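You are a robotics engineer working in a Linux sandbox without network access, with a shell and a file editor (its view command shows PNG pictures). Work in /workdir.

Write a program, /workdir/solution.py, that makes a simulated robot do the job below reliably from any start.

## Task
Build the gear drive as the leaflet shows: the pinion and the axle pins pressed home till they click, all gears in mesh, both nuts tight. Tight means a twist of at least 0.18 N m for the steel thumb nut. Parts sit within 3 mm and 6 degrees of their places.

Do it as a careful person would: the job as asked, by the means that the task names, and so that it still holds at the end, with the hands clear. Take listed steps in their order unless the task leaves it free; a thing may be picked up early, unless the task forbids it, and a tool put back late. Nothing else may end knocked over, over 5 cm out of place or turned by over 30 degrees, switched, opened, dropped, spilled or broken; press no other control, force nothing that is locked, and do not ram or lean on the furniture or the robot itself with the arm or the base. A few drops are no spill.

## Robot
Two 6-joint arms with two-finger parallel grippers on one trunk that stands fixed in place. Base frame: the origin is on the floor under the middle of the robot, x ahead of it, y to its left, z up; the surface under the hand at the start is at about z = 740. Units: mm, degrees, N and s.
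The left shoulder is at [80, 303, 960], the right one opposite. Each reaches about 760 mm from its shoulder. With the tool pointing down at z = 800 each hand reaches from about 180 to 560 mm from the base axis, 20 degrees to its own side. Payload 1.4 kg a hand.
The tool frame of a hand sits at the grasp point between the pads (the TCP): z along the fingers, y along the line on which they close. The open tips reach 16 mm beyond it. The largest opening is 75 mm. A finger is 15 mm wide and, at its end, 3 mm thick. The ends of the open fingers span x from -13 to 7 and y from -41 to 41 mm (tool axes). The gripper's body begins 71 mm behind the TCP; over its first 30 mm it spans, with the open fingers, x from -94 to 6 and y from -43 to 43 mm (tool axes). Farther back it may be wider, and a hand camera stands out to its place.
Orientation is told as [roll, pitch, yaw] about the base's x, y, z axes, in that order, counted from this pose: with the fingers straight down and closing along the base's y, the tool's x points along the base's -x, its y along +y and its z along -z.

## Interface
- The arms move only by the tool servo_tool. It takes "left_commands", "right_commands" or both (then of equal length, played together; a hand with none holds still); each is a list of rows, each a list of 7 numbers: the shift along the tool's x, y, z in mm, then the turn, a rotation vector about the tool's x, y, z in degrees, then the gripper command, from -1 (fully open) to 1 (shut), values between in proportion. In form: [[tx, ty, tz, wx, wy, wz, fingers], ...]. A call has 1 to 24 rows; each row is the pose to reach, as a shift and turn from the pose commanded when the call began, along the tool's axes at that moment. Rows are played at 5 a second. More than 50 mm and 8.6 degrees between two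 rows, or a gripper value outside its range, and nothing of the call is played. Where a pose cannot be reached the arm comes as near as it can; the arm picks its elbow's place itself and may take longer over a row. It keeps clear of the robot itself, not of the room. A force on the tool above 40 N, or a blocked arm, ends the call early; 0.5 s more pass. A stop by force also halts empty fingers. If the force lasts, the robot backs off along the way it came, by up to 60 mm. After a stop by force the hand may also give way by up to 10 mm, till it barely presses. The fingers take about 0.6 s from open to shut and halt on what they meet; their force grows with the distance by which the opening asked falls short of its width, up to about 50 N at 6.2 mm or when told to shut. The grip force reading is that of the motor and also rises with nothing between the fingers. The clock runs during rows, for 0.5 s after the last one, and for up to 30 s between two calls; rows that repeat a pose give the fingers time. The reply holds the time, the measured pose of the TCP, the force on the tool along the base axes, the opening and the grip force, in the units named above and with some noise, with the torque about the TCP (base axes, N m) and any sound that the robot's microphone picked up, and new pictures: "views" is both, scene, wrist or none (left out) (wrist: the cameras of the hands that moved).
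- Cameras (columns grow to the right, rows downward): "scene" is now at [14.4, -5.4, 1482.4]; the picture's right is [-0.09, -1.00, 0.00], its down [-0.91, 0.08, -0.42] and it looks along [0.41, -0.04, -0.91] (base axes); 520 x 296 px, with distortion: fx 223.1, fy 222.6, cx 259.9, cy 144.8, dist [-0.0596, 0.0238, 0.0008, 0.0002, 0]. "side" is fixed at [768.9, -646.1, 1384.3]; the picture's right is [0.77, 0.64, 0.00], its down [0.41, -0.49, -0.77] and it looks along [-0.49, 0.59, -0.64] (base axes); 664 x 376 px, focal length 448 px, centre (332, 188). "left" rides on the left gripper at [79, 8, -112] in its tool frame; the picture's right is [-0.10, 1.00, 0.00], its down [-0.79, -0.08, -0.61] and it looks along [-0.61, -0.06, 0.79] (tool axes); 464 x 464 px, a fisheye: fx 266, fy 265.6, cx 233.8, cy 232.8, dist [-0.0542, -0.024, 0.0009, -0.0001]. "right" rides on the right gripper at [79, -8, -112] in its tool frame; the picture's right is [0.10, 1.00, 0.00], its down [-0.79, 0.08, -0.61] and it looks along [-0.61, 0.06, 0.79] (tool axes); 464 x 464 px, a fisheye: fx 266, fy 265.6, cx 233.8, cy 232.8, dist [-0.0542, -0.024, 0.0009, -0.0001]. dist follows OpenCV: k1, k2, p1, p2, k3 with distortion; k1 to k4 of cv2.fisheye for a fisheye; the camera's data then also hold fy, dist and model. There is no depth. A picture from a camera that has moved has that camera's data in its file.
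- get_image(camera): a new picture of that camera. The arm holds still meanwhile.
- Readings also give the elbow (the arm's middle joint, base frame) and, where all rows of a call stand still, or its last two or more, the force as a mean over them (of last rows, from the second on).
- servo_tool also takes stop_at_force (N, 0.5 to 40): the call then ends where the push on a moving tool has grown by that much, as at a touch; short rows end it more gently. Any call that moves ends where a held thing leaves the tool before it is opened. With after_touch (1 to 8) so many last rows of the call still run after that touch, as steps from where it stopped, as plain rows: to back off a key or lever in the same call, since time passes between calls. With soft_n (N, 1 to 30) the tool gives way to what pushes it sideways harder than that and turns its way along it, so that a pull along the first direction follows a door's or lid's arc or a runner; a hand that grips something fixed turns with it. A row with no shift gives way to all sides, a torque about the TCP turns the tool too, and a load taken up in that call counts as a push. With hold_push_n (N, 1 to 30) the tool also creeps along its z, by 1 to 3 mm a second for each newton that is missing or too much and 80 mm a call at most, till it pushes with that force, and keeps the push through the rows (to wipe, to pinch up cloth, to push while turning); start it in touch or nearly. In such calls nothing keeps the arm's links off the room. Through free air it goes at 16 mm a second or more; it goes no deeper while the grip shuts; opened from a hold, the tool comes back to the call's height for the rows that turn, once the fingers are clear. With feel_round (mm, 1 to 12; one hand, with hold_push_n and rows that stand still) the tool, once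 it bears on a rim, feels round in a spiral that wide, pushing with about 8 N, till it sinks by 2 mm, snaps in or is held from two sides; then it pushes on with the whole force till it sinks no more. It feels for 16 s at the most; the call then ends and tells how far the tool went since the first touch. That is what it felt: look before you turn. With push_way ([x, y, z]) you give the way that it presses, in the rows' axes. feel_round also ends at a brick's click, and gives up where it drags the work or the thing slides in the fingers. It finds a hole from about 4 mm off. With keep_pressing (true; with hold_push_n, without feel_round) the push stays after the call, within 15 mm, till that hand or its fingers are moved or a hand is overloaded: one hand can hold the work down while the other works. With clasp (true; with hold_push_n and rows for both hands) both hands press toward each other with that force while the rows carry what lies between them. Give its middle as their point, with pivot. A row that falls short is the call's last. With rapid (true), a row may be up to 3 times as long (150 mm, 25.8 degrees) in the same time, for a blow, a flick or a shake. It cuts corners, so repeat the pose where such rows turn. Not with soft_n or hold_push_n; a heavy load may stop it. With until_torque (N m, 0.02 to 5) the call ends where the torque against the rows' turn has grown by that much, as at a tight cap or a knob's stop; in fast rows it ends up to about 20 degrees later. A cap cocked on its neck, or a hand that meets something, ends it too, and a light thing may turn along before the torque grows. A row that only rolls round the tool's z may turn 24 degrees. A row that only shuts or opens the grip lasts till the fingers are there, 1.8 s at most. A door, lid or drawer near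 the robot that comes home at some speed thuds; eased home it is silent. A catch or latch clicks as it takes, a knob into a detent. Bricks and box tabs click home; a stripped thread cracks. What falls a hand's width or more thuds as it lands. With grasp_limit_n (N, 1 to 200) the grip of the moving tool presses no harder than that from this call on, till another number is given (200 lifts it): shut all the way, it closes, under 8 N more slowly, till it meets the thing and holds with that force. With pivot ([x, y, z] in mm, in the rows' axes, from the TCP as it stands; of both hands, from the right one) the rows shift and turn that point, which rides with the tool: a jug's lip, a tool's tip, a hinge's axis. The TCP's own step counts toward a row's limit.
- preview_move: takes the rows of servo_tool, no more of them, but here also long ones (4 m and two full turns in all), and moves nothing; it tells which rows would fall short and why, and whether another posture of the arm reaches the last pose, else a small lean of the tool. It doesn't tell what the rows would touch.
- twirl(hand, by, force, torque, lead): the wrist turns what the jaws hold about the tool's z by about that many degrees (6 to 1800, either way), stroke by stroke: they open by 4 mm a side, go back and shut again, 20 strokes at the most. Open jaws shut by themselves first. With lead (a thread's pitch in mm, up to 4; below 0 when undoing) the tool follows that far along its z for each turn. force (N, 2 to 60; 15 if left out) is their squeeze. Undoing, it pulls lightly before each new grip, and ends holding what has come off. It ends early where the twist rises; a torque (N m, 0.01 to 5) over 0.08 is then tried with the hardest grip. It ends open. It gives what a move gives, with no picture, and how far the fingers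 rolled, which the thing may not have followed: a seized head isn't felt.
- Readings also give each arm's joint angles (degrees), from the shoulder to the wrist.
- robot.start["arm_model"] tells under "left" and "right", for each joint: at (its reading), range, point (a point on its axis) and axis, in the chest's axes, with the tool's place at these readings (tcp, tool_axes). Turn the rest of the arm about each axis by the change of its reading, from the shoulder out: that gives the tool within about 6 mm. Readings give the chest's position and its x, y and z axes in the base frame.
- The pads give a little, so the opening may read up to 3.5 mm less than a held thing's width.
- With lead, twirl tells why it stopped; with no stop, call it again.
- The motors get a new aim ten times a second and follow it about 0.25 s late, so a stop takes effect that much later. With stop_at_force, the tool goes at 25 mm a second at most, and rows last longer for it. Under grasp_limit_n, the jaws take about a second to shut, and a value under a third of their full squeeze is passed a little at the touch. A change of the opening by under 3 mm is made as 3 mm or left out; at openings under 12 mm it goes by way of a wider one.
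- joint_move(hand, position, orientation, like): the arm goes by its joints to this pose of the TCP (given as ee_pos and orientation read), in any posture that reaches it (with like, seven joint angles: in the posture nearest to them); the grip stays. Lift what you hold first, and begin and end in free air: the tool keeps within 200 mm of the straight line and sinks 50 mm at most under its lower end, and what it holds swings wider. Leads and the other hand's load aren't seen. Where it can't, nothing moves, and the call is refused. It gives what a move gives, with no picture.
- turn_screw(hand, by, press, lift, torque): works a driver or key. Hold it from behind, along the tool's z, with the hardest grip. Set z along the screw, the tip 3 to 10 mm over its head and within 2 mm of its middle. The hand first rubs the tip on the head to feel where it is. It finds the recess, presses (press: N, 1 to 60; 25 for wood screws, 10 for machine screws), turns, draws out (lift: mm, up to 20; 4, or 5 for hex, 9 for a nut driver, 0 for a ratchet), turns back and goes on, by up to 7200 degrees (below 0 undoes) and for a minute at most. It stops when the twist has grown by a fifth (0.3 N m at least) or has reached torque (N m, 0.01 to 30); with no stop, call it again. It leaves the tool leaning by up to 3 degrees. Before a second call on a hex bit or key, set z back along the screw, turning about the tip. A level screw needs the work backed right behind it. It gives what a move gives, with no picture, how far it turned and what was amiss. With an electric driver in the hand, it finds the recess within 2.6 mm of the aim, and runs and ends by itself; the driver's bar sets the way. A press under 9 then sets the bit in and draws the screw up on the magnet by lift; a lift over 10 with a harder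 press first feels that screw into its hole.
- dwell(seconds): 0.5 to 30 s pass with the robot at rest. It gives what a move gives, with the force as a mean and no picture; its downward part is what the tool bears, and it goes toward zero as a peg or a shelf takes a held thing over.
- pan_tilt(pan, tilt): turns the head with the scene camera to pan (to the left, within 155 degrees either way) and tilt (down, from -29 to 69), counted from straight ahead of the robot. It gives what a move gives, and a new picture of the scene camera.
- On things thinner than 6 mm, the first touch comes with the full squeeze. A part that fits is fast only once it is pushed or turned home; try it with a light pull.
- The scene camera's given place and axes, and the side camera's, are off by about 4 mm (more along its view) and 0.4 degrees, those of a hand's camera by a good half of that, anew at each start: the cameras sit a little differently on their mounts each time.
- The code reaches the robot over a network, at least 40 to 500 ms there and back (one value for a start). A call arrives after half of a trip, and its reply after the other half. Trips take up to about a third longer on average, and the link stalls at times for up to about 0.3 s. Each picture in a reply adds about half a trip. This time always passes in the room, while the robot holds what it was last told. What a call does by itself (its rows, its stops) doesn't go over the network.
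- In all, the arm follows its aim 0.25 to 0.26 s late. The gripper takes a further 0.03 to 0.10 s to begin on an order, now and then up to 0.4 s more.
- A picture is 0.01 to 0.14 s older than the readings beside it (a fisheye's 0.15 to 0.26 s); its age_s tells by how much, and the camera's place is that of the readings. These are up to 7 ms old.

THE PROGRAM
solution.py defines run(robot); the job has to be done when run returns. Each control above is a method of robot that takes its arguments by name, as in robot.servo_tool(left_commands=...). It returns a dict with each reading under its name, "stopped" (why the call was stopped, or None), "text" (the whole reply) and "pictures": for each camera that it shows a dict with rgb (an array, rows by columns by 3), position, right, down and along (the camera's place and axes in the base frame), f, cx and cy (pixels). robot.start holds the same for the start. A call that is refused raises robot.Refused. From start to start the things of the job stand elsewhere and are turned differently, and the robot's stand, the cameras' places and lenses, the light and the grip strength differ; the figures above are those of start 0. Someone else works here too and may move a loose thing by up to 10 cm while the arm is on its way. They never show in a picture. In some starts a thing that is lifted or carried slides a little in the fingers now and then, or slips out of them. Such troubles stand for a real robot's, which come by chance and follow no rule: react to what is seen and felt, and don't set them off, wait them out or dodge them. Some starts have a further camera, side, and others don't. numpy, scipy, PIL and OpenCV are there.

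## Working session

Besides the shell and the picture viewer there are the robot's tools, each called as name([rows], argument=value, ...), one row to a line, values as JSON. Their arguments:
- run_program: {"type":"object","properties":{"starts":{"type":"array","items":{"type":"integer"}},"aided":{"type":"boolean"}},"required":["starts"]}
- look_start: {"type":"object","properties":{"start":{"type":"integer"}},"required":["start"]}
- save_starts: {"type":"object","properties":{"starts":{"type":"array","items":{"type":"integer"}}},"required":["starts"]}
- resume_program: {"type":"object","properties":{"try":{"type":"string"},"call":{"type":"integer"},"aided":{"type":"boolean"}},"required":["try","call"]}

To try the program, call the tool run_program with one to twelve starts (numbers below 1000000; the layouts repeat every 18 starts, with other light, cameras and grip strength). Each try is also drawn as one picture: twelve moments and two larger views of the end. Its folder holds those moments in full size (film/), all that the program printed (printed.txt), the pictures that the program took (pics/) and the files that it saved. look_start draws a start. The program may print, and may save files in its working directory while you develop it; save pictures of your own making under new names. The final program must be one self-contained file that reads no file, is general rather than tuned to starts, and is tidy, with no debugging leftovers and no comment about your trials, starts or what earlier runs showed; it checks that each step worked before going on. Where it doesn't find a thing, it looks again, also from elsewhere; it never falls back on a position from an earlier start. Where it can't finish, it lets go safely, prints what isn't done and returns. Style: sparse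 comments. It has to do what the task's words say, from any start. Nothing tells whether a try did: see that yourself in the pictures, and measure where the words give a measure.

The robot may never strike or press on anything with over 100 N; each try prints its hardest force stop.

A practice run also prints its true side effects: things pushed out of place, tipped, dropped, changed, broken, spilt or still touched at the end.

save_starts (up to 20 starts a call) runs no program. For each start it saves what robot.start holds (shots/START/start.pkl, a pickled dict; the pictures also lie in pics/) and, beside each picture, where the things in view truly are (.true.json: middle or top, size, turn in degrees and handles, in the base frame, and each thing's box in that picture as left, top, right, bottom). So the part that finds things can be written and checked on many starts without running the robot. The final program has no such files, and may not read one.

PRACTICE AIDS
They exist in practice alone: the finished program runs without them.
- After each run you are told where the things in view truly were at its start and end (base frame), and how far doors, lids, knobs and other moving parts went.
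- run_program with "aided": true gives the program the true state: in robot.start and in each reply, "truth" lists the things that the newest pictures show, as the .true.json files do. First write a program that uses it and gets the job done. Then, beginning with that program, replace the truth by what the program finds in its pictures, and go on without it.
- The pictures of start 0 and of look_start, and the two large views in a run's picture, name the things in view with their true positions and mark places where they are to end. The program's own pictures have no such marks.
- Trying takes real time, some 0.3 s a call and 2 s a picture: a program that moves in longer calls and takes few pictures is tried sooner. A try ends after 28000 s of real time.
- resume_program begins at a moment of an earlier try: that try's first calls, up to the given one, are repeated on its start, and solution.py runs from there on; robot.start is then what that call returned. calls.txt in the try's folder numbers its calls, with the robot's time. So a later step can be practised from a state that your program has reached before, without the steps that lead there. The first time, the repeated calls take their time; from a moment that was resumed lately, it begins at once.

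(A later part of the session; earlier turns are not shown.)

```bash
cd /workdir && ls && ls dev v runs && cat dev/geo0.py dev/kin0.py dev/explore_base.py dev/core0.py
```

```text
dev
pics
runs
shots
solution.py
start0
v
dev:
core0.py
e1.py
e2.py
e3.py
e4.py
e5.py
err0.pkl
explore_base.py
geo0.py
kin0.py
ld.py
sheet.py
t1.py
t2.py
t3.py
t4.py
t5.py
t6.py
t7.py

runs:
002_start7
003_start0
004_start0
005_start0
006_start0
007_start0

v:
a.png
b.png
m0.png
m1.png
m2.png
import numpy as np, cv2, pickle, time, json
from scipy.spatial.transform import Rotation as Rot
R0=np.diag([-1.,1,-1])
def rpy2R(o): return Rot.from_euler('xyz',o,degrees=True).as_matrix()@R0
def R2rpy(R): return Rot.from_matrix(R@R0).as_euler('xyz',degrees=True)
def camR(p): 
    M=np.array([p['right'],p['down'],p['along']],float).T
    u,_,v=np.linalg.svd(M); return u@v
def rays(p,uv):
    uv=np.asarray(uv,float).reshape(-1,1,2)
    K=np.array([[p['f'],0,p['cx']],[0,p.get('fy',p['f']),p['cy']],[0,0,1.]])
    if p.get('model')=='fisheye': n=cv2.fisheye.undistortPoints(uv,K,np.array(p['dist'],float))
    else: n=cv2.undistortPoints(uv,K,np.array(p.get('dist',[0,0,0,0]),float))
    n=n.reshape(-1,2); d=np.c_[n,np.ones(len(n))]@camR(p).T
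    return d/np.linalg.norm(d,axis=1)[:,None]
def onz(p,uv,z):
    d=rays(p,uv); o=np.array(p['position']); return o+d*((z-o[2])/d[:,2])[:,None]
from geo0 import *
class Kin:
    def __init__(s,m,chest=(0,0,960.)):
        k=[0,1,3,4,5,6]
        s.at=np.array(m['at'])[k]; s.rng=np.array(m['range'])[k]
        s.pt=np.array(m['point'])[k]+chest; ax=np.array(m['axis'])[k]; s.ax=ax/np.linalg.norm(ax,axis=1)[:,None]
        s.p0=np.array(m['tcp'])+chest; u,_,v=np.linalg.svd(np.array(m['tool_axes']).T); s.R0=u@v
    def fk(s,q,full=False):
        R=np.eye(3); t=np.zeros(3); P=[];A=[]
        for i in range(6):
            P.append(R@s.pt[i]+t); A.append(R@s.ax[i])
            Ri=cv2.Rodrigues(s.ax[i]*np.radians(q[i]-s.at[i]))[0]
            t=R@(s.pt[i]-Ri@s.pt[i])+t; R=R@Ri
        if full: return R@s.p0+t,R@s.R0,np.array(P),np.array(A)
        return R@s.p0+t,R@s.R0
    def ik(s,p,R,q,n=40):
        q=np.array(q,float)
        for _ in range(n):
            pp,RR,P,A=s.fk(q,True)
            e=np.r_[p-pp,200*cv2.Rodrigues(R@RR.T)[0].ravel()]
            if np.linalg.norm(e)<.01: break
            J=np.r_[np.cross(A,pp-P).T,200*A.T]
            d=np.degrees(np.linalg.solve(J.T@J+100*np.eye(6),J.T@e))
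            d*=min(1,25/np.abs(d).max())
            q=np.clip(q+d,s.rng[:,0],s.rng[:,1])
        return q,np.linalg.norm(e)
def q6(r,side): return np.array(r[side+'_joint angles'])[[0,1,3,4,5,6]]
LOG=[]
def call(robot,name,**kw):
    r=getattr(robot,name)(**kw)
    LOG.append((name,kw,r))
    return r
def dump():
    pickle.dump(LOG,open('log.pkl','wb'))
class Arm:
    def __init__(s,robot,side):
        s.robot,s.side=robot,side
        s.read(robot.start); s.cp,s.cR=s.p.copy(),s.R.copy(); s.g=-1.
    def read(s,r):
        s.r=r; s.p=np.array(r[s.side+'_ee_pos']); s.R=rpy2R(r[s.side+'_orientation']); s.f=np.array(r[s.side+'_ft_force'])
    def rows(s,rows,**kw):
        r=call(s.robot,'servo_tool',**{s.side+'_commands':[[float(x) for x in w] for w in rows]},**kw)
        w=rows[-1]; s.cp=s.cp+s.cR@np.array(w[:3]); s.cR=s.cR@Rot.from_rotvec(w[3:6],degrees=True).as_matrix(); s.g=w[6]
        s.read(r); return r
    def go(s,p,R=None,g=None,step=35,astep=7,hold=0,**kw):
        R=s.cR if R is None else R; g=s.g if g is None else g
        while True:
            t=s.cR.T@(np.array(p)-s.cp); w=Rot.from_matrix(s.cR.T@R).as_rotvec(degrees=True)
            n=max(1,int(np.ceil(max(np.linalg.norm(t)/step,np.linalg.norm(w)/astep))))
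            if n+hold<=24: return s.rows([[*(t*min(i,n)/n),*(w*min(i,n)/n),g] for i in range(1,n+1+hold)],**kw)
            s.rows([[*(t*i/n),*(w*i/n),g] for i in range(1,19)])
    def show(s,tag=''):
        r=s.r
        print(tag,s.side,'t',r['time_s'],'cmd',s.cp.round(1),R2rpy(s.cR).round(1),'err',(s.p-s.cp).round(1),Rot.from_matrix(s.R@s.cR.T).as_rotvec(degrees=True).round(1),'f',s.f,'op',r[s.side+'_opening'],r[s.side+'_grasp_force'],r['stopped'])
    def pic(s): 
        r=call(s.robot,'get_image',camera=s.side); return r['pictures'][s.side]
import numpy as np, cv2
from scipy.spatial.transform import Rotation as Rot
EZ=np.array([0,0,1.])
def frame(R=None,p=(0,0,0)):
    T=np.eye(4)
    if R is not None: T[:3,:3]=R
    T[:3,3]=p; return T
def rot(v): return cv2.Rodrigues(np.asarray(v,float))[0]
def rotvec(R): return Rot.from_matrix(R[:3,:3]).as_rotvec()
def twist(x): return frame(rot(x[3:]),x[:3])
def inv(T): return frame(T[:3,:3].T,-T[:3,:3].T@T[:3,3])
def tf(T,X): return np.asarray(X,float)@T[:3,:3].T+T[:3,3]
def unit(v): v=np.asarray(v,float); return v/(np.linalg.norm(v,axis=-1,keepdims=True)+1e-12)
class View:
    def __init__(s,pic):
        s.rgb=pic['rgb'].astype(np.float32); s.h,s.w=s.rgb.shape[:2]
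        s.f=np.array([pic['f'],pic.get('fy',pic['f'])]); s.c=np.array([pic['cx'],pic['cy']])
        s.fish=pic.get('model')=='fisheye'; s.k=np.array(pic.get('dist',[0]*5),float)
        u,_,v=np.linalg.svd(np.array([pic['right'],pic['down'],pic['along']],float).T)
        s.read=frame(u@v,pic['position']); s.T=s.read.copy()
        s.img=s.rgb
    def px(s,C):
        x,y,z=C[...,0],C[...,1],C[...,2]; k=s.k
        if s.fish:
            r=np.hypot(x,y)+1e-9; t=np.minimum(np.arctan2(r,z),1.3); t2=t*t
            m=t*(1+t2*(k[0]+t2*(k[1]+t2*(k[2]+t2*k[3]))))/r
            return np.stack([x*m,y*m],-1)*s.f+s.c
        z=np.maximum(z,1e-3); x,y=x/z,y/z; r2=np.minimum(x*x+y*y,4); m=1+r2*(k[0]+r2*(k[1]+r2*k[4]))
        return np.stack([x*m+2*k[2]*x*y+k[3]*(r2+2*x*x),y*m+k[2]*(r2+2*y*y)+2*k[3]*x*y],-1)*s.f+s.c
    def see(s,X): return s.px(tf(inv(s.T),X))
    def inside(s,uv,m=4):
        ok=(uv[...,0]>m)&(uv[...,1]>m)&(uv[...,0]<s.w-1-m)&(uv[...,1]<s.h-1-m)
        return ok&(np.linalg.norm(uv-s.c,axis=-1)<s.f[0]*.94-m) if s.fish else ok
def sample(img,uv):
    sh=uv.shape[:-1]; m=uv.reshape(-1,2).astype(np.float32); n=len(m)
    m=np.pad(m,((0,-n%1024),(0,0))).reshape(-1,1024,2)
    o=cv2.remap(img,m,None,cv2.INTER_LINEAR,borderMode=cv2.BORDER_REPLICATE)
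    return o.reshape(-1,*img.shape[2:])[:n].reshape(*sh,*img.shape[2:])
# contour rows: X(3) T(3) O(3) w(3)
def contour(X,T,O,w): 
    X=np.asarray(X,float); return np.hstack([np.broadcast_to(np.asarray(a,float),X.shape) for a in (X,T,O,w)])
def arc(c,r,w,a0=0,a1=2*np.pi,step=1.5):
    n=max(6,int(r*(a1-a0)/step)); a=a0+(np.arange(n)+.5)*(a1-a0)/n
    d=np.c_[np.cos(a),np.sin(a),0*a]
    return contour(np.array(c)+r*d,np.cross(EZ,d),d,w)
def line(a,b,out,w,step=3):
    a,b=np.array(a,float),np.array(b,float); n=max(2,int(np.linalg.norm(b-a)/step))
    return contour(a+np.outer((np.arange(n)+.5)/n,b-a),unit(b-a),out,w)
def blocked(X,eye,cyl):
    """cyl rows: x,y,r,z0,z1"""
    if not len(cyl): return np.zeros(len(X),bool)
    c=np.asarray(cyl,float); d=eye-X; dz=np.where(abs(d[:,2:])<1e-6,1e-6,d[:,2:])
    ta,tb=(c[:,3]-X[:,2:])/dz,(c[:,4]-X[:,2:])/dz
    lo,hi=np.maximum(np.minimum(ta,tb),1e-3),np.minimum(np.maximum(ta,tb),1)
    o=X[:,None,:2]-c[:,:2]; dd=d[:,None,:2]
    t=np.clip(-(o*dd).sum(2)/((dd*dd).sum(2)+1e-9),lo,hi)
    return ((hi>lo)&(np.linalg.norm(o+t[...,None]*dd,axis=2)<c[:,2]-.05)).any(1)
def normals(v,M,E):
    uv=v.px(tf(M,E[:,:3])); t=unit(v.px(tf(M,E[:,:3]+.2*E[:,3:6]))-uv); n=np.c_[-t[:,1],t[:,0]]
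    o=v.px(tf(M,E[:,:3]+.2*E[:,6:9]))-uv
    return uv,n*np.where((o*n).sum(1)<0,-1,1)[:,None]
def probe(v,uv,n,w,reach,span=1.):
    step=max(.5,span/2); k=int(round(span/step)); m=int(np.ceil(reach/step))+1
    s=np.arange(-m-k,m+k+1)*step; t=np.c_[-n[:,1],n[:,0]]
    P=uv[:,None]+s[:,None]*n[:,None]
    prof=sum(sample(v.img,P+a*t[:,None]) for a in(-1,0,1))/3
    g=prof[:,:-2*k]-prof[:,2*k:]; s=s[k:-k]
    sc=np.where(w.any(1)[:,None],(g*w[:,None]).sum(2),np.linalg.norm(g,axis=2))
    a,b,c=sc[:,:-2],sc[:,1:-1],sc[:,2:]
    val=np.where((b>=a)&(b>c)&(b>0),b,0)
    i=np.argmax(np.sqrt(val)*np.exp(-.5*(s[1:-1]/reach)**2),1); j=np.arange(len(i))
    a,b,c=a[j,i],val[j,i],c[j,i]
    return s[1:-1][i]+step*np.clip(.5*(a-c)/np.minimum(a-2*b+c,-1e-6),-.5,.5),b
def fit(v,model,place,x,sig,stages=((8,2),(4,1),(2,1),(1.5,1)),x0=None,floor=6):
    x=np.array(x,float); x0=x.copy() if x0 is None else x0; sig=np.array(sig,float); eps=np.minimum(sig,1)*1e-3
    for reach,span in stages:
        M=place(x); E=model(inv(M)[:3,3]); uv,n=normals(v,M,E); ok=v.inside(uv)
        E,uv,n=E[ok],uv[ok],n[ok]
        d,st=probe(v,uv,n,E[:,9:],reach,span)
        goal=(uv*n).sum(1)+d; w0=np.where(st>floor,np.minimum(st/(4*floor),1),0)
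        for sc in(reach*.7,reach*.4,max(reach*.25,.4)):
            res=lambda x:(v.px(tf(place(x),E[:,:3]))*n).sum(1)-goal
            r=res(x); J=np.stack([(res(x+e)-r)/e.sum() for e in np.diag(eps)],1)
            w=w0/(1+(r/sc)**2)**2/max(sc,.5)**2/4
            H=J.T@(J*w[:,None])+np.diag(sig**-2)
            x=x-np.linalg.solve(H,J.T@(w*r)+(x-x0)/sig**2)
    r=res(x)
    return x,dict(E=E,r=r,w=w0,n=n,goal=goal,H=H,good=(w0>0)&(abs(r)<.8),uv=v.px(tf(place(x),E[:,:3])),st=st)
```

```bash
cd /workdir && cat dev/t1.py dev/t4.py dev/t7.py dev/e5.py dev/ld.py; cat shots/0/pics/*scene*.true.json | head -c 6000
```

```text
from ld import *
from core0 import *
L,W=wrist('004_start0')
D=dict(zt=10.,rc=10.,s0=-75.,sp=36.6,sr=8.,sh=4.2,sz=21.,ru=51.,ro=28.,ri=23.5,rz=16.,du=114.,dv=-28.,dr=4.,hl=130.,hw=45.,ho=0.,fw=56.,fz=8.,fe=141.,fl=78.,fe2=27.)
PALE=(0,1,0); GREY=(-.7,-.3,1); RED=(.3,-1,0); ANY=(0,0,0)
def model(eye,D=D,coarse=False,tags=False):
    z=D['zt']; hl,hw,rc=D['hl'],D['hw'],D['rc']; E=[]
    for s in(-1,1):
        E+=[('side',line((-hl+rc,s*hw,z),(hl-rc,s*hw,z),(0,s,0),PALE)),('end',line((s*hl,-hw+rc,z),(s*hl,hw-rc,z),(s,0,0),PALE))]
    for k,(a,b) in enumerate([(1,1),(-1,1),(-1,-1),(1,-1)]): E.append(('corner',arc((a*(hl-rc),b*(hw-rc),z),rc,PALE,k*np.pi/2,(k+1)*np.pi/2,2.5)))
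    cyl=[]
    for i in range(3):
        u=D['s0']+i*D['sp']; a=np.arctan2(eye[1],eye[0]-u)+np.pi
        E.append(('sock',arc((u,0,D['sz']),D['sr'],GREY,a-1.6,a+1.6,1.5)))
        if not coarse: E+=[('sockn',arc((u,0,D['sz']),D['sr'],(.6,.6,.6),a+2.2,a+4.08,1.5)),('hole',arc((u,0,D['sz']),D['sh'],(-.6,-.6,-.6),step=1.5))]
        cyl.append((u,0,D['sr']-.1,z,D['sz']-.1))
    for r,sg in((D['ro'],1),(D['ri'],-1)):
        e=arc((D['ru'],0,D['rz']),r,GREY,.9,2*np.pi-.9,2); e[:,6:9]*=sg
        far=((eye-e[:,:3])*e[:,6:9]).sum(1)<0
        E.append(('ring%d'%sg,e[far]))
        if not coarse: e=e[~far]; e[:,9:]=(.6,.6,.6); E.append(('ringn%d'%sg,e))
    E.append(('dot',arc((D['du'],D['dv'],z),D['dr'],RED,step=1.2)))
    T=sum([[t]*len(e) for t,e in E],[]); E=np.vstack([e for t,e in E])
    cyl+=[(s*115,0,5,z,93) for s in(-1,1)]
    ok=~blocked(E[:,:3],eye,cyl)
    if tags: return E,ok,np.array(T)
    return E[ok]
B=frame(rot([0,0,-np.pi/2]),(340,-110,749))
def fingers(v):
    m=cv2.GaussianBlur(v.rgb.max(2),(0,0),1)<75
    return cv2.dilate(m.astype(np.uint8),np.ones((7,7)))>0
def solve(p):
    v=View(p); M0=inv(v.T)@B; place=lambda x:twist(x)@M0; mask=fingers(v)
    def mod(eye,coarse=False):
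        E=model(eye,coarse=coarse); uv=np.clip(v.px(tf(place(x),E[:,:3])).astype(int),0,463); return E[~mask[uv[:,1],uv[:,0]]]
    sig=[15,15,15,.08,.08,.08]; x=np.zeros(6)
    v.img=cv2.GaussianBlur(v.rgb,(0,0),2)
    x,_=fit(v,lambda e:mod(e,True),place,x,sig,[(35,4),(25,4),(20,3),(12,3)],np.zeros(6))
    v.img=cv2.GaussianBlur(v.rgb,(0,0),.7)
    x,_=fit(v,lambda e:mod(e,True),place,x,sig,[(10,2),(6,1.5),(4,1)],np.zeros(6))
    x,info=fit(v,mod,place,x,sig,[(3,1),(2,1),(2,1)],np.zeros(6))
    v.T=B@inv(place(x)); v.mask=mask
    return v,info
if __name__=='__main__':
    ims=[]
    idx=list(range(13))+list(range(26,32))
    for i in idx:
        v,info=solve(W[i][2]); print(i,W[i][0],info['good'].sum(),len(info['good']))
        im=draw(W[i][2],info['uv'][info['good']],1); ims.append(draw(None,info['uv'][~info['good']],1,(0,0,255),im)[:280][::-1,::-1])
    tile(ims,4,'../v/a.png')
from ld import *
from core0 import *
from scipy.optimize import least_squares
L,W=wrist('004_start0'); st=L[0][2]
out=pickle.load(open('err0.pkl','rb')); idx=list(range(13))+list(range(26,32))
for side in('right','left'):
  K=Kin(st['arm_model'][side]); rows=[]
  for i,(s,q,Tt,Tr) in zip(idx,out):
    if s!=side: continue
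    q0,_=K.ik(Tt[:3,3],Tt[:3,:3],q); C=inv(Tt)@View(W[i][2]).read; rows.append((q0,Tr@C,C))
  C0=frame(Rot.from_matrix([c[:3,:3] for _,_,c in rows]).mean().as_matrix(),(79,-8 if side=='right' else 8,-112))
  def tq(q):
    p,R,P,A=K.fk(q,True); m=[0,0,.5*(P[1]+P[2]),.5*(P[2]+P[3]),P[4],p-R[:,2]*110-R[:,0]*44]; ms=[0,0,1.2,.9,.45,.9]
    return np.array([sum(A[j]@np.cross(m[k]-P[j],[0,0,-9.81e-3*ms[k]]) for k in range(max(2,j+1) if j<5 else 5,6)) for j in range(6)])
  for name,sig in [('joints',[5]*6+[1e-6]*6+[1e-6]*3+[1e-6]*6),('+base',[5]*6+[1e-6]*6+[10]*3+[1e-6]*6),('+mount',[5]*6+[3,3,3,.5,.5,.5]+[1,1,1]+[1e-6]*6),('+bigmount',[5]*6+[20,20,20,5,5,5]+[1,1,1]+[1e-6]*6),('+flex',[5]*6+[3,3,3,.5,.5,.5]+[1,1,1]+[1]*6),('all',[5]*6+[20,20,20,5,5,5]+[10,10,10]+[1]*6)]:
    sig=np.array(sig,float)
    def res(x):
        x=x*sig; r=[]
        for q,Tc,C in rows:
            p,R=K.fk(q+x[:6]+x[15:]*tq(q)); T=frame(R,p)@twist(np.r_[x[6:9],np.radians(x[9:12])]); Tt=frame(None,x[12:15])@Tc@inv(C0)
            r.append(np.r_[Tt[:3,3]-T[:3,3],np.degrees(rotvec(Tt@inv(T)))])
        return np.array(r)
    x=least_squares(lambda x:np.r_[(res(x)/[.4,.4,.4,.15,.15,.15]).ravel(),x],np.zeros(21)).x
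    print(side,name,'rms',np.sqrt((res(x)**2).mean(0)),'\n    ',x*sig)
  print(res(x))
from ld import *
from core0 import *
items=[]; Rs={'left':[],'right':[]}
for s in range(18):
    st=pickle.load(open(f'../shots/{s}/start.pkl','rb'))
    for side in('left','right'):
        v=View(st['pictures'][side]); Rs[side].append((inv(frame(rpy2R(st[side+'_orientation']),st[side+'_ee_pos']))@v.read)); items.append(((s,side),v,st[side+'_opening']))
C0={s:frame(Rot.from_matrix([c[:3,:3] for c in Rs[s]]).mean().as_matrix(),np.mean([c[:3,3] for c in Rs[s]],0)) for s in Rs}
for s in C0: print(s,C0[s][:3,3],np.degrees(rotvec(C0[s])))
for run in('004_start0','006_start0'):
    for s,r,p in wrist(run)[1]:
        if 10<r[s+'_opening']<70: items.append(((0,s),View(p),r[s+'_opening']))
D=dict(xf=7.,xb=-8.,zt=16.,t0=3.,m=.3,k=1.,g=0.,g2=0.,m2=0.)
DARK=(-.6,-.6,-.6)
def model(o,D,side):
    E=[]
    for s in(-1,1):
        P=lambda x,t,z:(x,s*(o/2+t),z); zt=D['zt']
        seen=o/2-s*(8 if side=='left' else -8)>3
        if seen:
            E.append(line(P(D['xb']-D['k']*4,D['g'],zt-4),P(D['xb']-D['k']*50,D['g2'],zt-50),(0,-s,0),DARK,2.01)[:0+20] if 0 else np.array([contour([P(D['xb']-D['k']*d,D['g']+D['g2']*d/50,zt-d)],unit((D['k'],0,1)),(0,-s,0),DARK)[0] for d in np.linspace(3,55,24)]))
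            E.append(np.array([contour([P(D['xf']+(D['xb']-D['xf'])*a,D['g'],zt)],(1,0,0),(0,-s,0),DARK)[0] for a in np.linspace(.2,.8,8)]))
        E.append(np.array([contour([P(D['xf'],D['t0']+D['m']*d+D['m2']*d*d/100,zt-d)],unit((0,s*D['m'],-1)),(0,s,0),DARK)[0] for d in np.linspace(4,55,28)]))
        E.append(np.array([contour([P(D['xf'],D['t0']*a,zt)],(0,1,0),(0,0,1),DARK)[0] for a in(.4,.5,.6)]))
    return np.vstack(E)
X={}
keys=list(D)
for it in range(8):
    rows=[]
    ids=sorted({i for i,_,_ in items}); nk=len(keys); N=nk+6*len(ids); H=np.zeros((N,N)); g=np.zeros(N); allr=[]
    for id,v,o in items:
        v.img=cv2.GaussianBlur(v.rgb,(0,0),.8); x=X.setdefault(id,np.zeros(6)); place=lambda x:inv(C0[id[1]]@twist(x)); M=place(x)
        E=model(o,D,id[1]); uv,n=normals(v,M,E); d,st=probe(v,uv,n,E[:,9:],[8,6,4,3,2,2,2,2][it]); J=np.zeros((len(E),N)); j=nk+6*ids.index(id)
        for a,k in enumerate(keys): D2=dict(D); D2[k]+=1e-5; J[:,a]=((v.px(tf(M,model(o,D2,id[1])[:,:3]))-uv)*n).sum(1)/1e-5
        for a,e in enumerate(np.eye(6)*1e-5): J[:,j+a]=((v.px(tf(place(x+e),E[:,:3]))-uv)*n).sum(1)/1e-5
        w=(st>6)/(1+(d/[4,3,2,1,.5,.5,.5,.5][it])**2)**2/.5; H+=J.T@(J*w[:,None]); g+=J.T@(w*d)
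        if o>70: allr.append(np.where(st>6,d,np.nan))
    for i,id in enumerate(ids):
        pr=np.array([1.5]*3+[.004]*3)**-2.; sl=slice(nk+6*i,nk+6*i+6); H[sl,sl]+=np.diag(pr); g[sl]-=pr*X[id]
    H[:nk,:nk]+=np.eye(nk)*.1
    dx=np.linalg.solve(H,g)
    for k,d in zip(keys,dx): D[k]+=d
    for i,id in enumerate(ids): X[id]=X[id]+dx[nk+6*i:nk+6*i+6]
    print({k:round(float(D[k]),3) for k in keys})
print(np.nanmedian(allr,0)); A=np.array(list(X.values())); A[:,3:]*=57.3; print(A.mean(0),A.std(0)); print(A[:6])
ims=[]
for id,v,o in items[:6]+items[-3:]:
    ims.append(draw({'rgb':v.rgb.astype(np.uint8)},v.px(tf(inv(C0[id[1]]@twist(X[id])),model(o,D,id[1])[:,:3])),2)[360:680,200:760])
tile(ims,3,'../v/a.png')
def run(robot):
    LOG.append(('start',{},robot.start))
    np.set_printoptions(suppress=True,precision=2,linewidth=170)
    A=Arm(robot,'right'); A.K=Kin(robot.start['arm_model']['right']); K=A.K
    def q(): return K.ik(A.p,A.R,q6(A.r,'right'))[0]
    def jm(p,o):
        r=call(robot,'joint_move',hand='right',position=p,orientation=o); A.cp,A.cR=np.array(p,float),rpy2R(o); A.read(r); return K.ik(A.cp,A.cR,q())[0]
    def play(qs,g=None,**kw):
        rows=[]
        for x in qs:
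            pp,RR=K.fk(x); rows.append([*(A.cR.T@(pp-A.cp)),*Rot.from_matrix(A.cR.T@RR).as_rotvec(degrees=True),A.g if g is None else g])
        return A.rows(rows,**kw)
    rng=np.random.default_rng(0)
    try:
        q0=jm([400,-150,880],[0,-15,20]); sg=np.array([1,1,1,-1,1,1]); amp=np.array([1.2,2.5,2.5,3,2.5,2.5])
        for name,prof in [('fast',[1,1,0,0,0]),('ramp3',[1,1,.66,.33,0,0]),('ramp6',[1,1,.83,.66,.5,.33,.16,0,0]),('ease',[1,1,.6,.35,.2,.1,.04,0,0])]:
            E=[];P=[]
            for k in range(7):
                qg=q0+rng.normal(0,.5,6); play([qg-sg*amp*a for a in prof]); e=(q()-qg)*sg; E.append(e); P.append(A.p-K.fk(qg)[0])
            print(name,'mean',np.mean(E,0),'sd',np.std(E,0),'pos sd',np.std(P,0))
        E=[];P=[]
        for k in range(7):
            qg=q0+rng.normal(0,.5,6); play([qg+sg*amp*a for a in [1,1,.66,.33,0,0]]); E.append((q()-qg)*sg); P.append(A.p-K.fk(qg)[0])
        print('back','mean',np.mean(E,0),'sd',np.std(E,0),'pos sd',np.std(P,0))
        for name,prof in [('dith',[(-1)**k*(1-k/14) for k in range(14)]+[0,0]),('dith2',[(-1)**(k//2)*(1-k/20)*.6 for k in range(20)]+[0,0])]:
            E=[];P=[]
            for k in range(6):
                qg=q0+rng.normal(0,.5,6); play([qg-sg*amp*a for a in prof]); e=(q()-qg)*sg; E.append(e); P.append(A.p-K.fk(qg)[0])
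            print(name,'mean',np.mean(E,0),'sd',np.std(E,0),'pos sd',np.std(P,0))
        jm([450,-200,860],[0,-20,20]); A.go([450,-200,775],g=1,hold=4); A.show()
        for k in range(9):
            r=A.go(A.cp+[0,0,-8],hold=3,**({'views':'wrist'} if k%4==0 else {})); qq=q(); qc=K.ik(A.cp,A.cR,qq)[0]; p,R,P,Ax=K.fk(qq,True)
            f=np.array(r['right_mean force']); t=np.array(r['right_torque']); tau=np.cross(Ax,p-P)@f/1000+Ax@t
            print('press',A.p,A.p-A.cp,f,t,'dq',qc-qq,'tau',tau,'k',-tau/np.radians(qc-qq),r['stopped'])
        A.go([450,-200,800]); jm([450,-200,775],[0,-20,20]); A.show()
        r=A.rows([[0,0,0,0,0,0,1]]*12,hold_push_n=20,push_way=[float(x) for x in A.cR.T@[0,0,-1]]); A.show(); print({k:v for k,v in r.items() if k not in robot.start},R2rpy(A.R),A.p)
        A.rows([[0,0,0,0,0,0,1]]*4); A.show()
    finally: dump()
from kin0 import *
np.set_printoptions(suppress=True,precision=2,linewidth=170)
def proj(p,X,R=None,o=None):
    R=camR(p) if R is None else R; o=p['position'] if o is None else o
    c=(np.asarray(X,float).reshape(-1,3)-o)@R
    if p.get('model')=='fisheye':
        r=np.hypot(c[:,0],c[:,1])+1e-9; t=np.arctan2(r,c[:,2]); k=p['dist']; t2=t*t
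        s=t*(1+t2*(k[0]+t2*(k[1]+t2*(k[2]+t2*k[3]))))/r
        return np.c_[p['f']*s*c[:,0]+p['cx'],p['fy']*s*c[:,1]+p['cy']]
    K=np.array([[p['f'],0,p['cx']],[0,p.get('fy',p['f']),p['cy']],[0,0,1.]])
    return cv2.projectPoints(c,np.zeros(3),np.zeros(3),K,np.array(p.get('dist',[0,0,0,0]),float))[0].reshape(-1,2)
def circ(c,r,n=40):
    a=np.arange(n)*2*np.pi/n; return np.array(c)+r*np.c_[np.cos(a),np.sin(a),0*a]
def draw(p,uv,sc=2,col=(0,255,0),im=None):
    if im is None: im=cv2.resize(p['rgb'][:,:,::-1],None,fx=sc,fy=sc,interpolation=cv2.INTER_CUBIC)
    for u,v in uv:
        if abs(u)<2000 and abs(v)<2000: cv2.circle(im,(int(round(((u+.5)*sc-.5)*8)),int(round(((v+.5)*sc-.5)*8))),6,col,-1,cv2.LINE_AA,3)
    return im
def tile(ims,cols,out):
    h=max(i.shape[0] for i in ims); w=max(i.shape[1] for i in ims)
    ims=[np.pad(i,((0,h-i.shape[0]),(0,w-i.shape[1]),(0,0))) for i in ims]
    while len(ims)%cols: ims.append(np.zeros_like(ims[0]))
    cv2.imwrite(out,np.vstack([np.hstack(ims[i:i+cols]) for i in range(0,len(ims),cols)]))
def wrist(run):
    L=pickle.load(open(f'/workdir/runs/{run}/log.pkl','rb')); out=[]
    for n,kw,r in L[1:]:
        for s in('left','right'):
            if s in r.get('pictures',{}) and s+'_ee_pos' in r: out.append((s,r,r['pictures'][s]))
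    return L,out
{"time_s": 0.0, "things": [{"name": "red gear motor", "centre": [278.0, -335.0, 767.0], "size": [72.0, 66.0, 36.0], "yaw": -74.0, "tilt": 0, "foot_top_z": [749.0, 785.0], "box": [336, 147, 356, 164]}, {"name": "yellow spacer", "centre": [171.0, 101.0, 755.0], "size": [14.0, 14.0, 12.0], "yaw": -55.0, "tilt": 0, "foot_top_z": [749.0, 761.0]}, {"name": "yellow gear", "centre": [451.0, 53.0, 765.0], "size": [55.0, 56.0, 32.0], "yaw": -70.0, "tilt": 0, "foot_top_z": [749.0, 781.0], "box": [227, 116, 242, 129]}, {"name": "orange spacer", "centre": [543.0, -79.0, 759.0], "size": [14.0, 14.0, 20.0], "yaw": -168.0, "tilt": 0, "foot_top_z": [749.0, 769.0]}, {"name": "orange gear", "centre": [292.0, 261.0, 761.0], "size": [55.0, 56.0, 24.0], "yaw": -123.0, "tilt": 0, "foot_top_z": [749.0, 773.0], "box": [169, 158, 185, 174]}, {"name": "blue spacer", "centre": [252.0, 40.0, 763.0], "size": [14.0, 14.0, 28.0], "yaw": 8.0, "tilt": 0, "foot_top_z": [749.0, 777.0], "box": [238, 168, 243, 175]}, {"name": "blue gear", "centre": [444.0, -84.0, 757.0], "size": [55.0, 56.0, 16.0], "yaw": 132.0, "tilt": 0, "foot_top_z": [749.0, 765.0], "box": [263, 115, 278, 128]}, {"name": "black sleeve", "centre": [480.0, 185.0, 779.0], "size": [16.0, 15.0, 59.0], "yaw": 30.0, "tilt": 0, "foot_top_z": [749.0, 808.0], "box": [193, 109, 202, 121]}, {"name": "black sleeve", "centre": [258.0, 123.0, 779.0], "size": [16.0, 15.0, 59.0], "yaw": 178.0, "tilt": 0, "foot_top_z": [749.0, 808.0], "box": [210, 165, 219, 175]}, {"name": "bridge bar", "centre": [220.0, -110.0, 764.0], "size": [256.0, 22.0, 6.0], "yaw": -90.0, "tilt": 0, "foot_top_z": [761.0, 767.0], "box": [247, 170, 324, 183]}, {"name": "white pinion", "centre": [494.0, -274.0, 758.0], "size": [24.0, 23.0, 19.0], "yaw": -71.0, "tilt": 0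, "foot_top_z": [749.0, 768.0], "box": [314, 103, 320, 110]}, {"name": "axle pin", "centre": [340.0, -310.0, 783.0], "size": [8.0, 8.0, 69.0], "yaw": -90.0, "tilt": 0, "foot_top_z": [749.0, 818.0], "box": [334, 132, 342, 141]}, {"name": "axle pin", "centre": [340.0, -360.0, 783.0], "size": [8.0, 8.0, 69.0], "yaw": -90.0, "tilt": 0, "foot_top_z": [749.0, 818.0], "box": [348, 131, 355, 140]}, {"name": "axle pin", "centre": [340.0, -410.0, 783.0], "size": [8.0, 8.0, 69.0], "yaw": -90.0, "tilt": 0, "foot_top_z": [749.0, 818.0], "box": [361, 130, 370, 139]}, {"name": "steel thumb nut", "centre": [406.0, -423.0, 755.0], "size": [27.0, 26.0, 13.0], "yaw": 0.0, "tilt": 0, "foot_top_z": [749.0, 762.0], "box": [356, 119, 365, 126]}, {"name": "steel thumb nut", "centre": [240.0, -448.0, 755.0], "size": [27.0, 26.0, 13.0], "yaw": 70.0, "tilt": 0, "foot_top_z": [749.0, 762.0], "box": [375, 159, 384, 168]}]}
```

View /workdir/start0/pics/000_side.png

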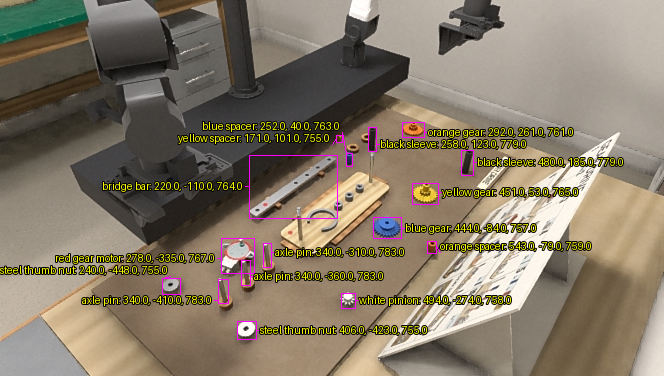

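```bash
cd /workdir && ls start0 start0/pics shots/0 shots/0/pics; ls runs/004_start0; python3 - <<'E'
import json,glob
import numpy as np
for s in range(18):
    T={}
    for f in glob.glob(f'shots/{s}/pics/*.true.json'):
        for t in json.load(open(f))['things']:
            T[(t['name'],tuple(t['centre']))]=t
    print(s,len(T),'; '.join(f"{k[0].replace(' ','_')[:11]} {int(k[1][0])},{int(k[1][1])}"+(f" y{int(T[k]['yaw'])}" if 'motor' in k[0] else '') for k in sorted(T)))
E
```

```text
shots/0:
pics
start.pkl

shots/0/pics:
000_left.json
000_left.png
000_left.true.json
000_right.json
000_right.png
000_right.true.json
000_scene.json
000_scene.png
000_scene.true.json
000_side.json
000_side.png
000_side.true.json

start0:
pics

start0/pics:
000_left.json
000_left.png
000_right.json
000_right.png
000_scene.json
000_scene.png
000_side.json
000_side.png
calls.txt
film
film.png
log.pkl
pics
printed.txt
solution.py
0 16 axle_pin 340,-410; axle_pin 340,-360; axle_pin 340,-310; black_sleev 258,123; black_sleev 480,185; blue_gear 444,-84; blue_spacer 252,40; bridge_bar 220,-110; orange_gear 292,261; orange_spac 543,-79; red_gear_mo 278,-335 y-74; steel_thumb 240,-448; steel_thumb 406,-423; white_pinio 494,-274; yellow_gear 451,53; yellow_spac 171,101
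1 16 axle_pin 490,-310; axle_pin 490,-260; axle_pin 490,-210; black_sleev 467,276; black_sleev 598,73; blue_gear 618,284; blue_spacer 399,263; bridge_bar 370,-10; orange_gear 374,362; orange_spac 328,133; red_gear_mo 647,-79 y-163; steel_thumb 420,-339; steel_thumb 645,-226; white_pinio 489,-354; yellow_gear 525,278; yellow_spac 566,335
2 16 axle_pin 440,-260; axle_pin 440,-210; axle_pin 440,-160; black_sleev 357,190; black_sleev 414,405; blue_gear 562,-37; blue_spacer 353,19; bridge_bar 320,40; orange_gear 586,133; orange_spac 476,273; red_gear_mo 340,-252 y-57; steel_thumb 339,-121; steel_thumb 499,-374; white_pinio 437,-342; yellow_gear 529,362; yellow_spac 379,417
3 16 axle_pin 440,-360; axle_pin 440,-310; axle_pin 440,-260; black_sleev 280,38; black_sleev 582,-64; blue_gear 607,-2; blue_spacer 539,-52; bridge_bar 320,-60; orange_gear 499,310; orange_spac 524,133; red_gear_mo 619,-431 y-56; steel_thumb 486,-355; steel_thumb 528,-218; white_pinio 621,-204; yellow_gear 355,321; yellow_spac 356,250
4 16 axle_pin 340,-260; axle_pin 340,-210; axle_pin 340,-160; black_sleev 301,437; black_sleev 412,139; blue_gear 514,109; blue_spacer 470,314; bridge_bar 220,40; orange_gear 425,224; orange_spac 271,-3; red_gear_mo 386,-363 y148; steel_thumb 185,-144; steel_thumb 539,-192; white_pinio 418,34; yellow_gear 404,396; yellow_spac 241,368
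5 16 axle_pin 340,-260; axle_pin 340,-210; axle_pin 340,-160; black_sleev 172,137; black_sleev 500,138; blue_gear 459,330; blue_spacer 280,315; bridge_bar 220,40; orange_gear 282,225; orange_spac 533,213; red_gear_mo 254,-323 y-155; steel_thumb 203,-227; steel_thumb 383,-355; white_pinio 537,-99; yellow_gear 354,349; yellow_spac 437,71
6 16 axle_pin 390,-310; axle_pin 390,-260; axle_pin 390,-210; black_sleev 224,178; black_sleev 303,198; blue_gear 542,248; blue_spacer 521,111; bridge_bar 270,-10; orange_gear 304,355; orange_spac 324,35; red_gear_mo 504,-21 y110; steel_thumb 266,-376; steel_thumb 326,-188; white_pinio 465,-119; yellow_gear 409,347; yellow_spac 505,340
7 16 axle_pin 440,-310; axle_pin 440,-260; axle_pin 440,-210; black_sleev 328,333; black_sleev 550,1; blue_gear 517,187; blue_spacer 519,109; bridge_bar 320,-10; long_plywoo 440,-10; orange_gear 613,151; orange_spac 554,82; red_gear_mo 549,-70 y-139; steel_thumb 504,-217; steel_thumb 575,-309; white_pinio 387,-383; yellow_gear 550,354
8 16 axle_pin 490,-210; axle_pin 490,-160; axle_pin 490,-110; black_sleev 338,198; black_sleev 414,211; blue_gear 617,434; blue_spacer 674,293; bridge_bar 370,90; orange_gear 418,366; orange_spac 327,319; red_gear_mo 606,-114 y-56; steel_thumb 396,-242; steel_thumb 469,-286; white_pinio 597,-192; yellow_gear 658,170; yellow_spac 585,249
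9 16 axle_pin 390,-260; axle_pin 390,-210; axle_pin 390,-160; black_sleev 418,291; black_sleev 506,302; blue_gear 420,392; blue_spacer 352,391; bridge_bar 270,40; orange_gear 361,253; orange_spac 312,51; red_gear_mo 271,-174 y-21; steel_thumb 334,-258; steel_thumb 475,-13; white_pinio 528,-284; yellow_gear 522,107; yellow_spac 523,192
10 16 axle_pin 490,-360; axle_pin 490,-310; axle_pin 490,-260; black_sleev 443,313; black_sleev 639,35; blue_gear 665,-89; blue_spacer 324,8; bridge_bar 370,-60; orange_gear 685,201; orange_spac 407,313; red_gear_mo 552,-468 y-97; steel_thumb 368,-284; steel_thumb 592,-392; white_pinio 604,-194; yellow_gear 490,222; yellow_spac 409,90
11 16 axle_pin 490,-260; axle_pin 490,-210; axle_pin 490,-160; black_sleev 468,385; black_sleev 613,381; blue_gear 532,290; blue_spacer 510,412; bridge_bar 370,40; orange_gear 638,171; orange_spac 655,334; red_gear_mo 466,-348 y2; steel_thumb 393,-330; steel_thumb 628,4; white_pinio 364,-131; yellow_gear 389,340; yellow_spac 405,176
12 16 axle_pin 490,-360; axle_pin 490,-310; axle_pin 490,-260; black_sleev 412,40; black_sleev 517,101; blue_gear 572,308; blue_spacer 693,-21; bridge_bar 370,-60; orange_gear 441,326; orange_spac 404,-8; red_gear_mo 620,-145 y28; steel_thumb 340,-254; steel_thumb 459,-264; white_pinio 337,-377; yellow_gear 606,143; yellow_spac 645,54
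13 16 axle_pin 440,-310; axle_pin 440,-260; axle_pin 440,-210; black_sleev 514,210; black_sleev 622,221; blue_gear 542,-28; blue_spacer 369,9; bridge_bar 320,-10; orange_gear 567,320; orange_spac 330,212; red_gear_mo 331,-219 y92; steel_thumb 569,-100; steel_thumb 635,-253; white_pinio 359,-302; yellow_gear 556,115; yellow_spac 359,243
14 16 axle_pin 440,-360; axle_pin 440,-310; axle_pin 440,-260; black_sleev 397,101; black_sleev 551,132; blue_gear 389,186; blue_spacer 365,-3; bridge_bar 320,-60; orange_gear 576,-50; orange_spac 529,223; red_gear_mo 578,-220 y51; steel_thumb 327,-380; steel_thumb 627,-341; white_pinio 398,-262; yellow_gear 391,294; yellow_spac 495,141
15 16 axle_pin 390,-310; axle_pin 390,-260; axle_pin 390,-210; black_sleev 399,212; black_sleev 473,-63; blue_gear 533,79; blue_spacer 254,312; bridge_bar 270,-10; orange_gear 564,-14; orange_spac 367,231; red_gear_mo 543,-270 y80; steel_thumb 283,-368; steel_thumb 318,49; white_pinio 321,-177; yellow_gear 517,322; yellow_spac 224,173
16 16 axle_pin 490,-360; axle_pin 490,-310; axle_pin 490,-260; black_sleev 326,22; black_sleev 418,-139; blue_gear 647,135; blue_spacer 451,239; bridge_bar 370,-60; orange_gear 694,219; orange_spac 393,273; red_gear_mo 461,-461 y-90; steel_thumb 362,-427; steel_thumb 582,-475; white_pinio 516,-225; yellow_gear 546,306; yellow_spac 594,53
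17 16 axle_pin 390,-360; axle_pin 390,-310; axle_pin 390,-260; black_sleev 502,106; black_sleev 505,159; blue_gear 550,264; blue_spacer 397,272; bridge_bar 270,-60; orange_gear 397,164; orange_spac 550,142; red_gear_mo 461,-461 y-66; steel_thumb 462,-224; steel_thumb 564,-278; white_pinio 581,-352; yellow_gear 312,321; yellow_spac 234,211
```

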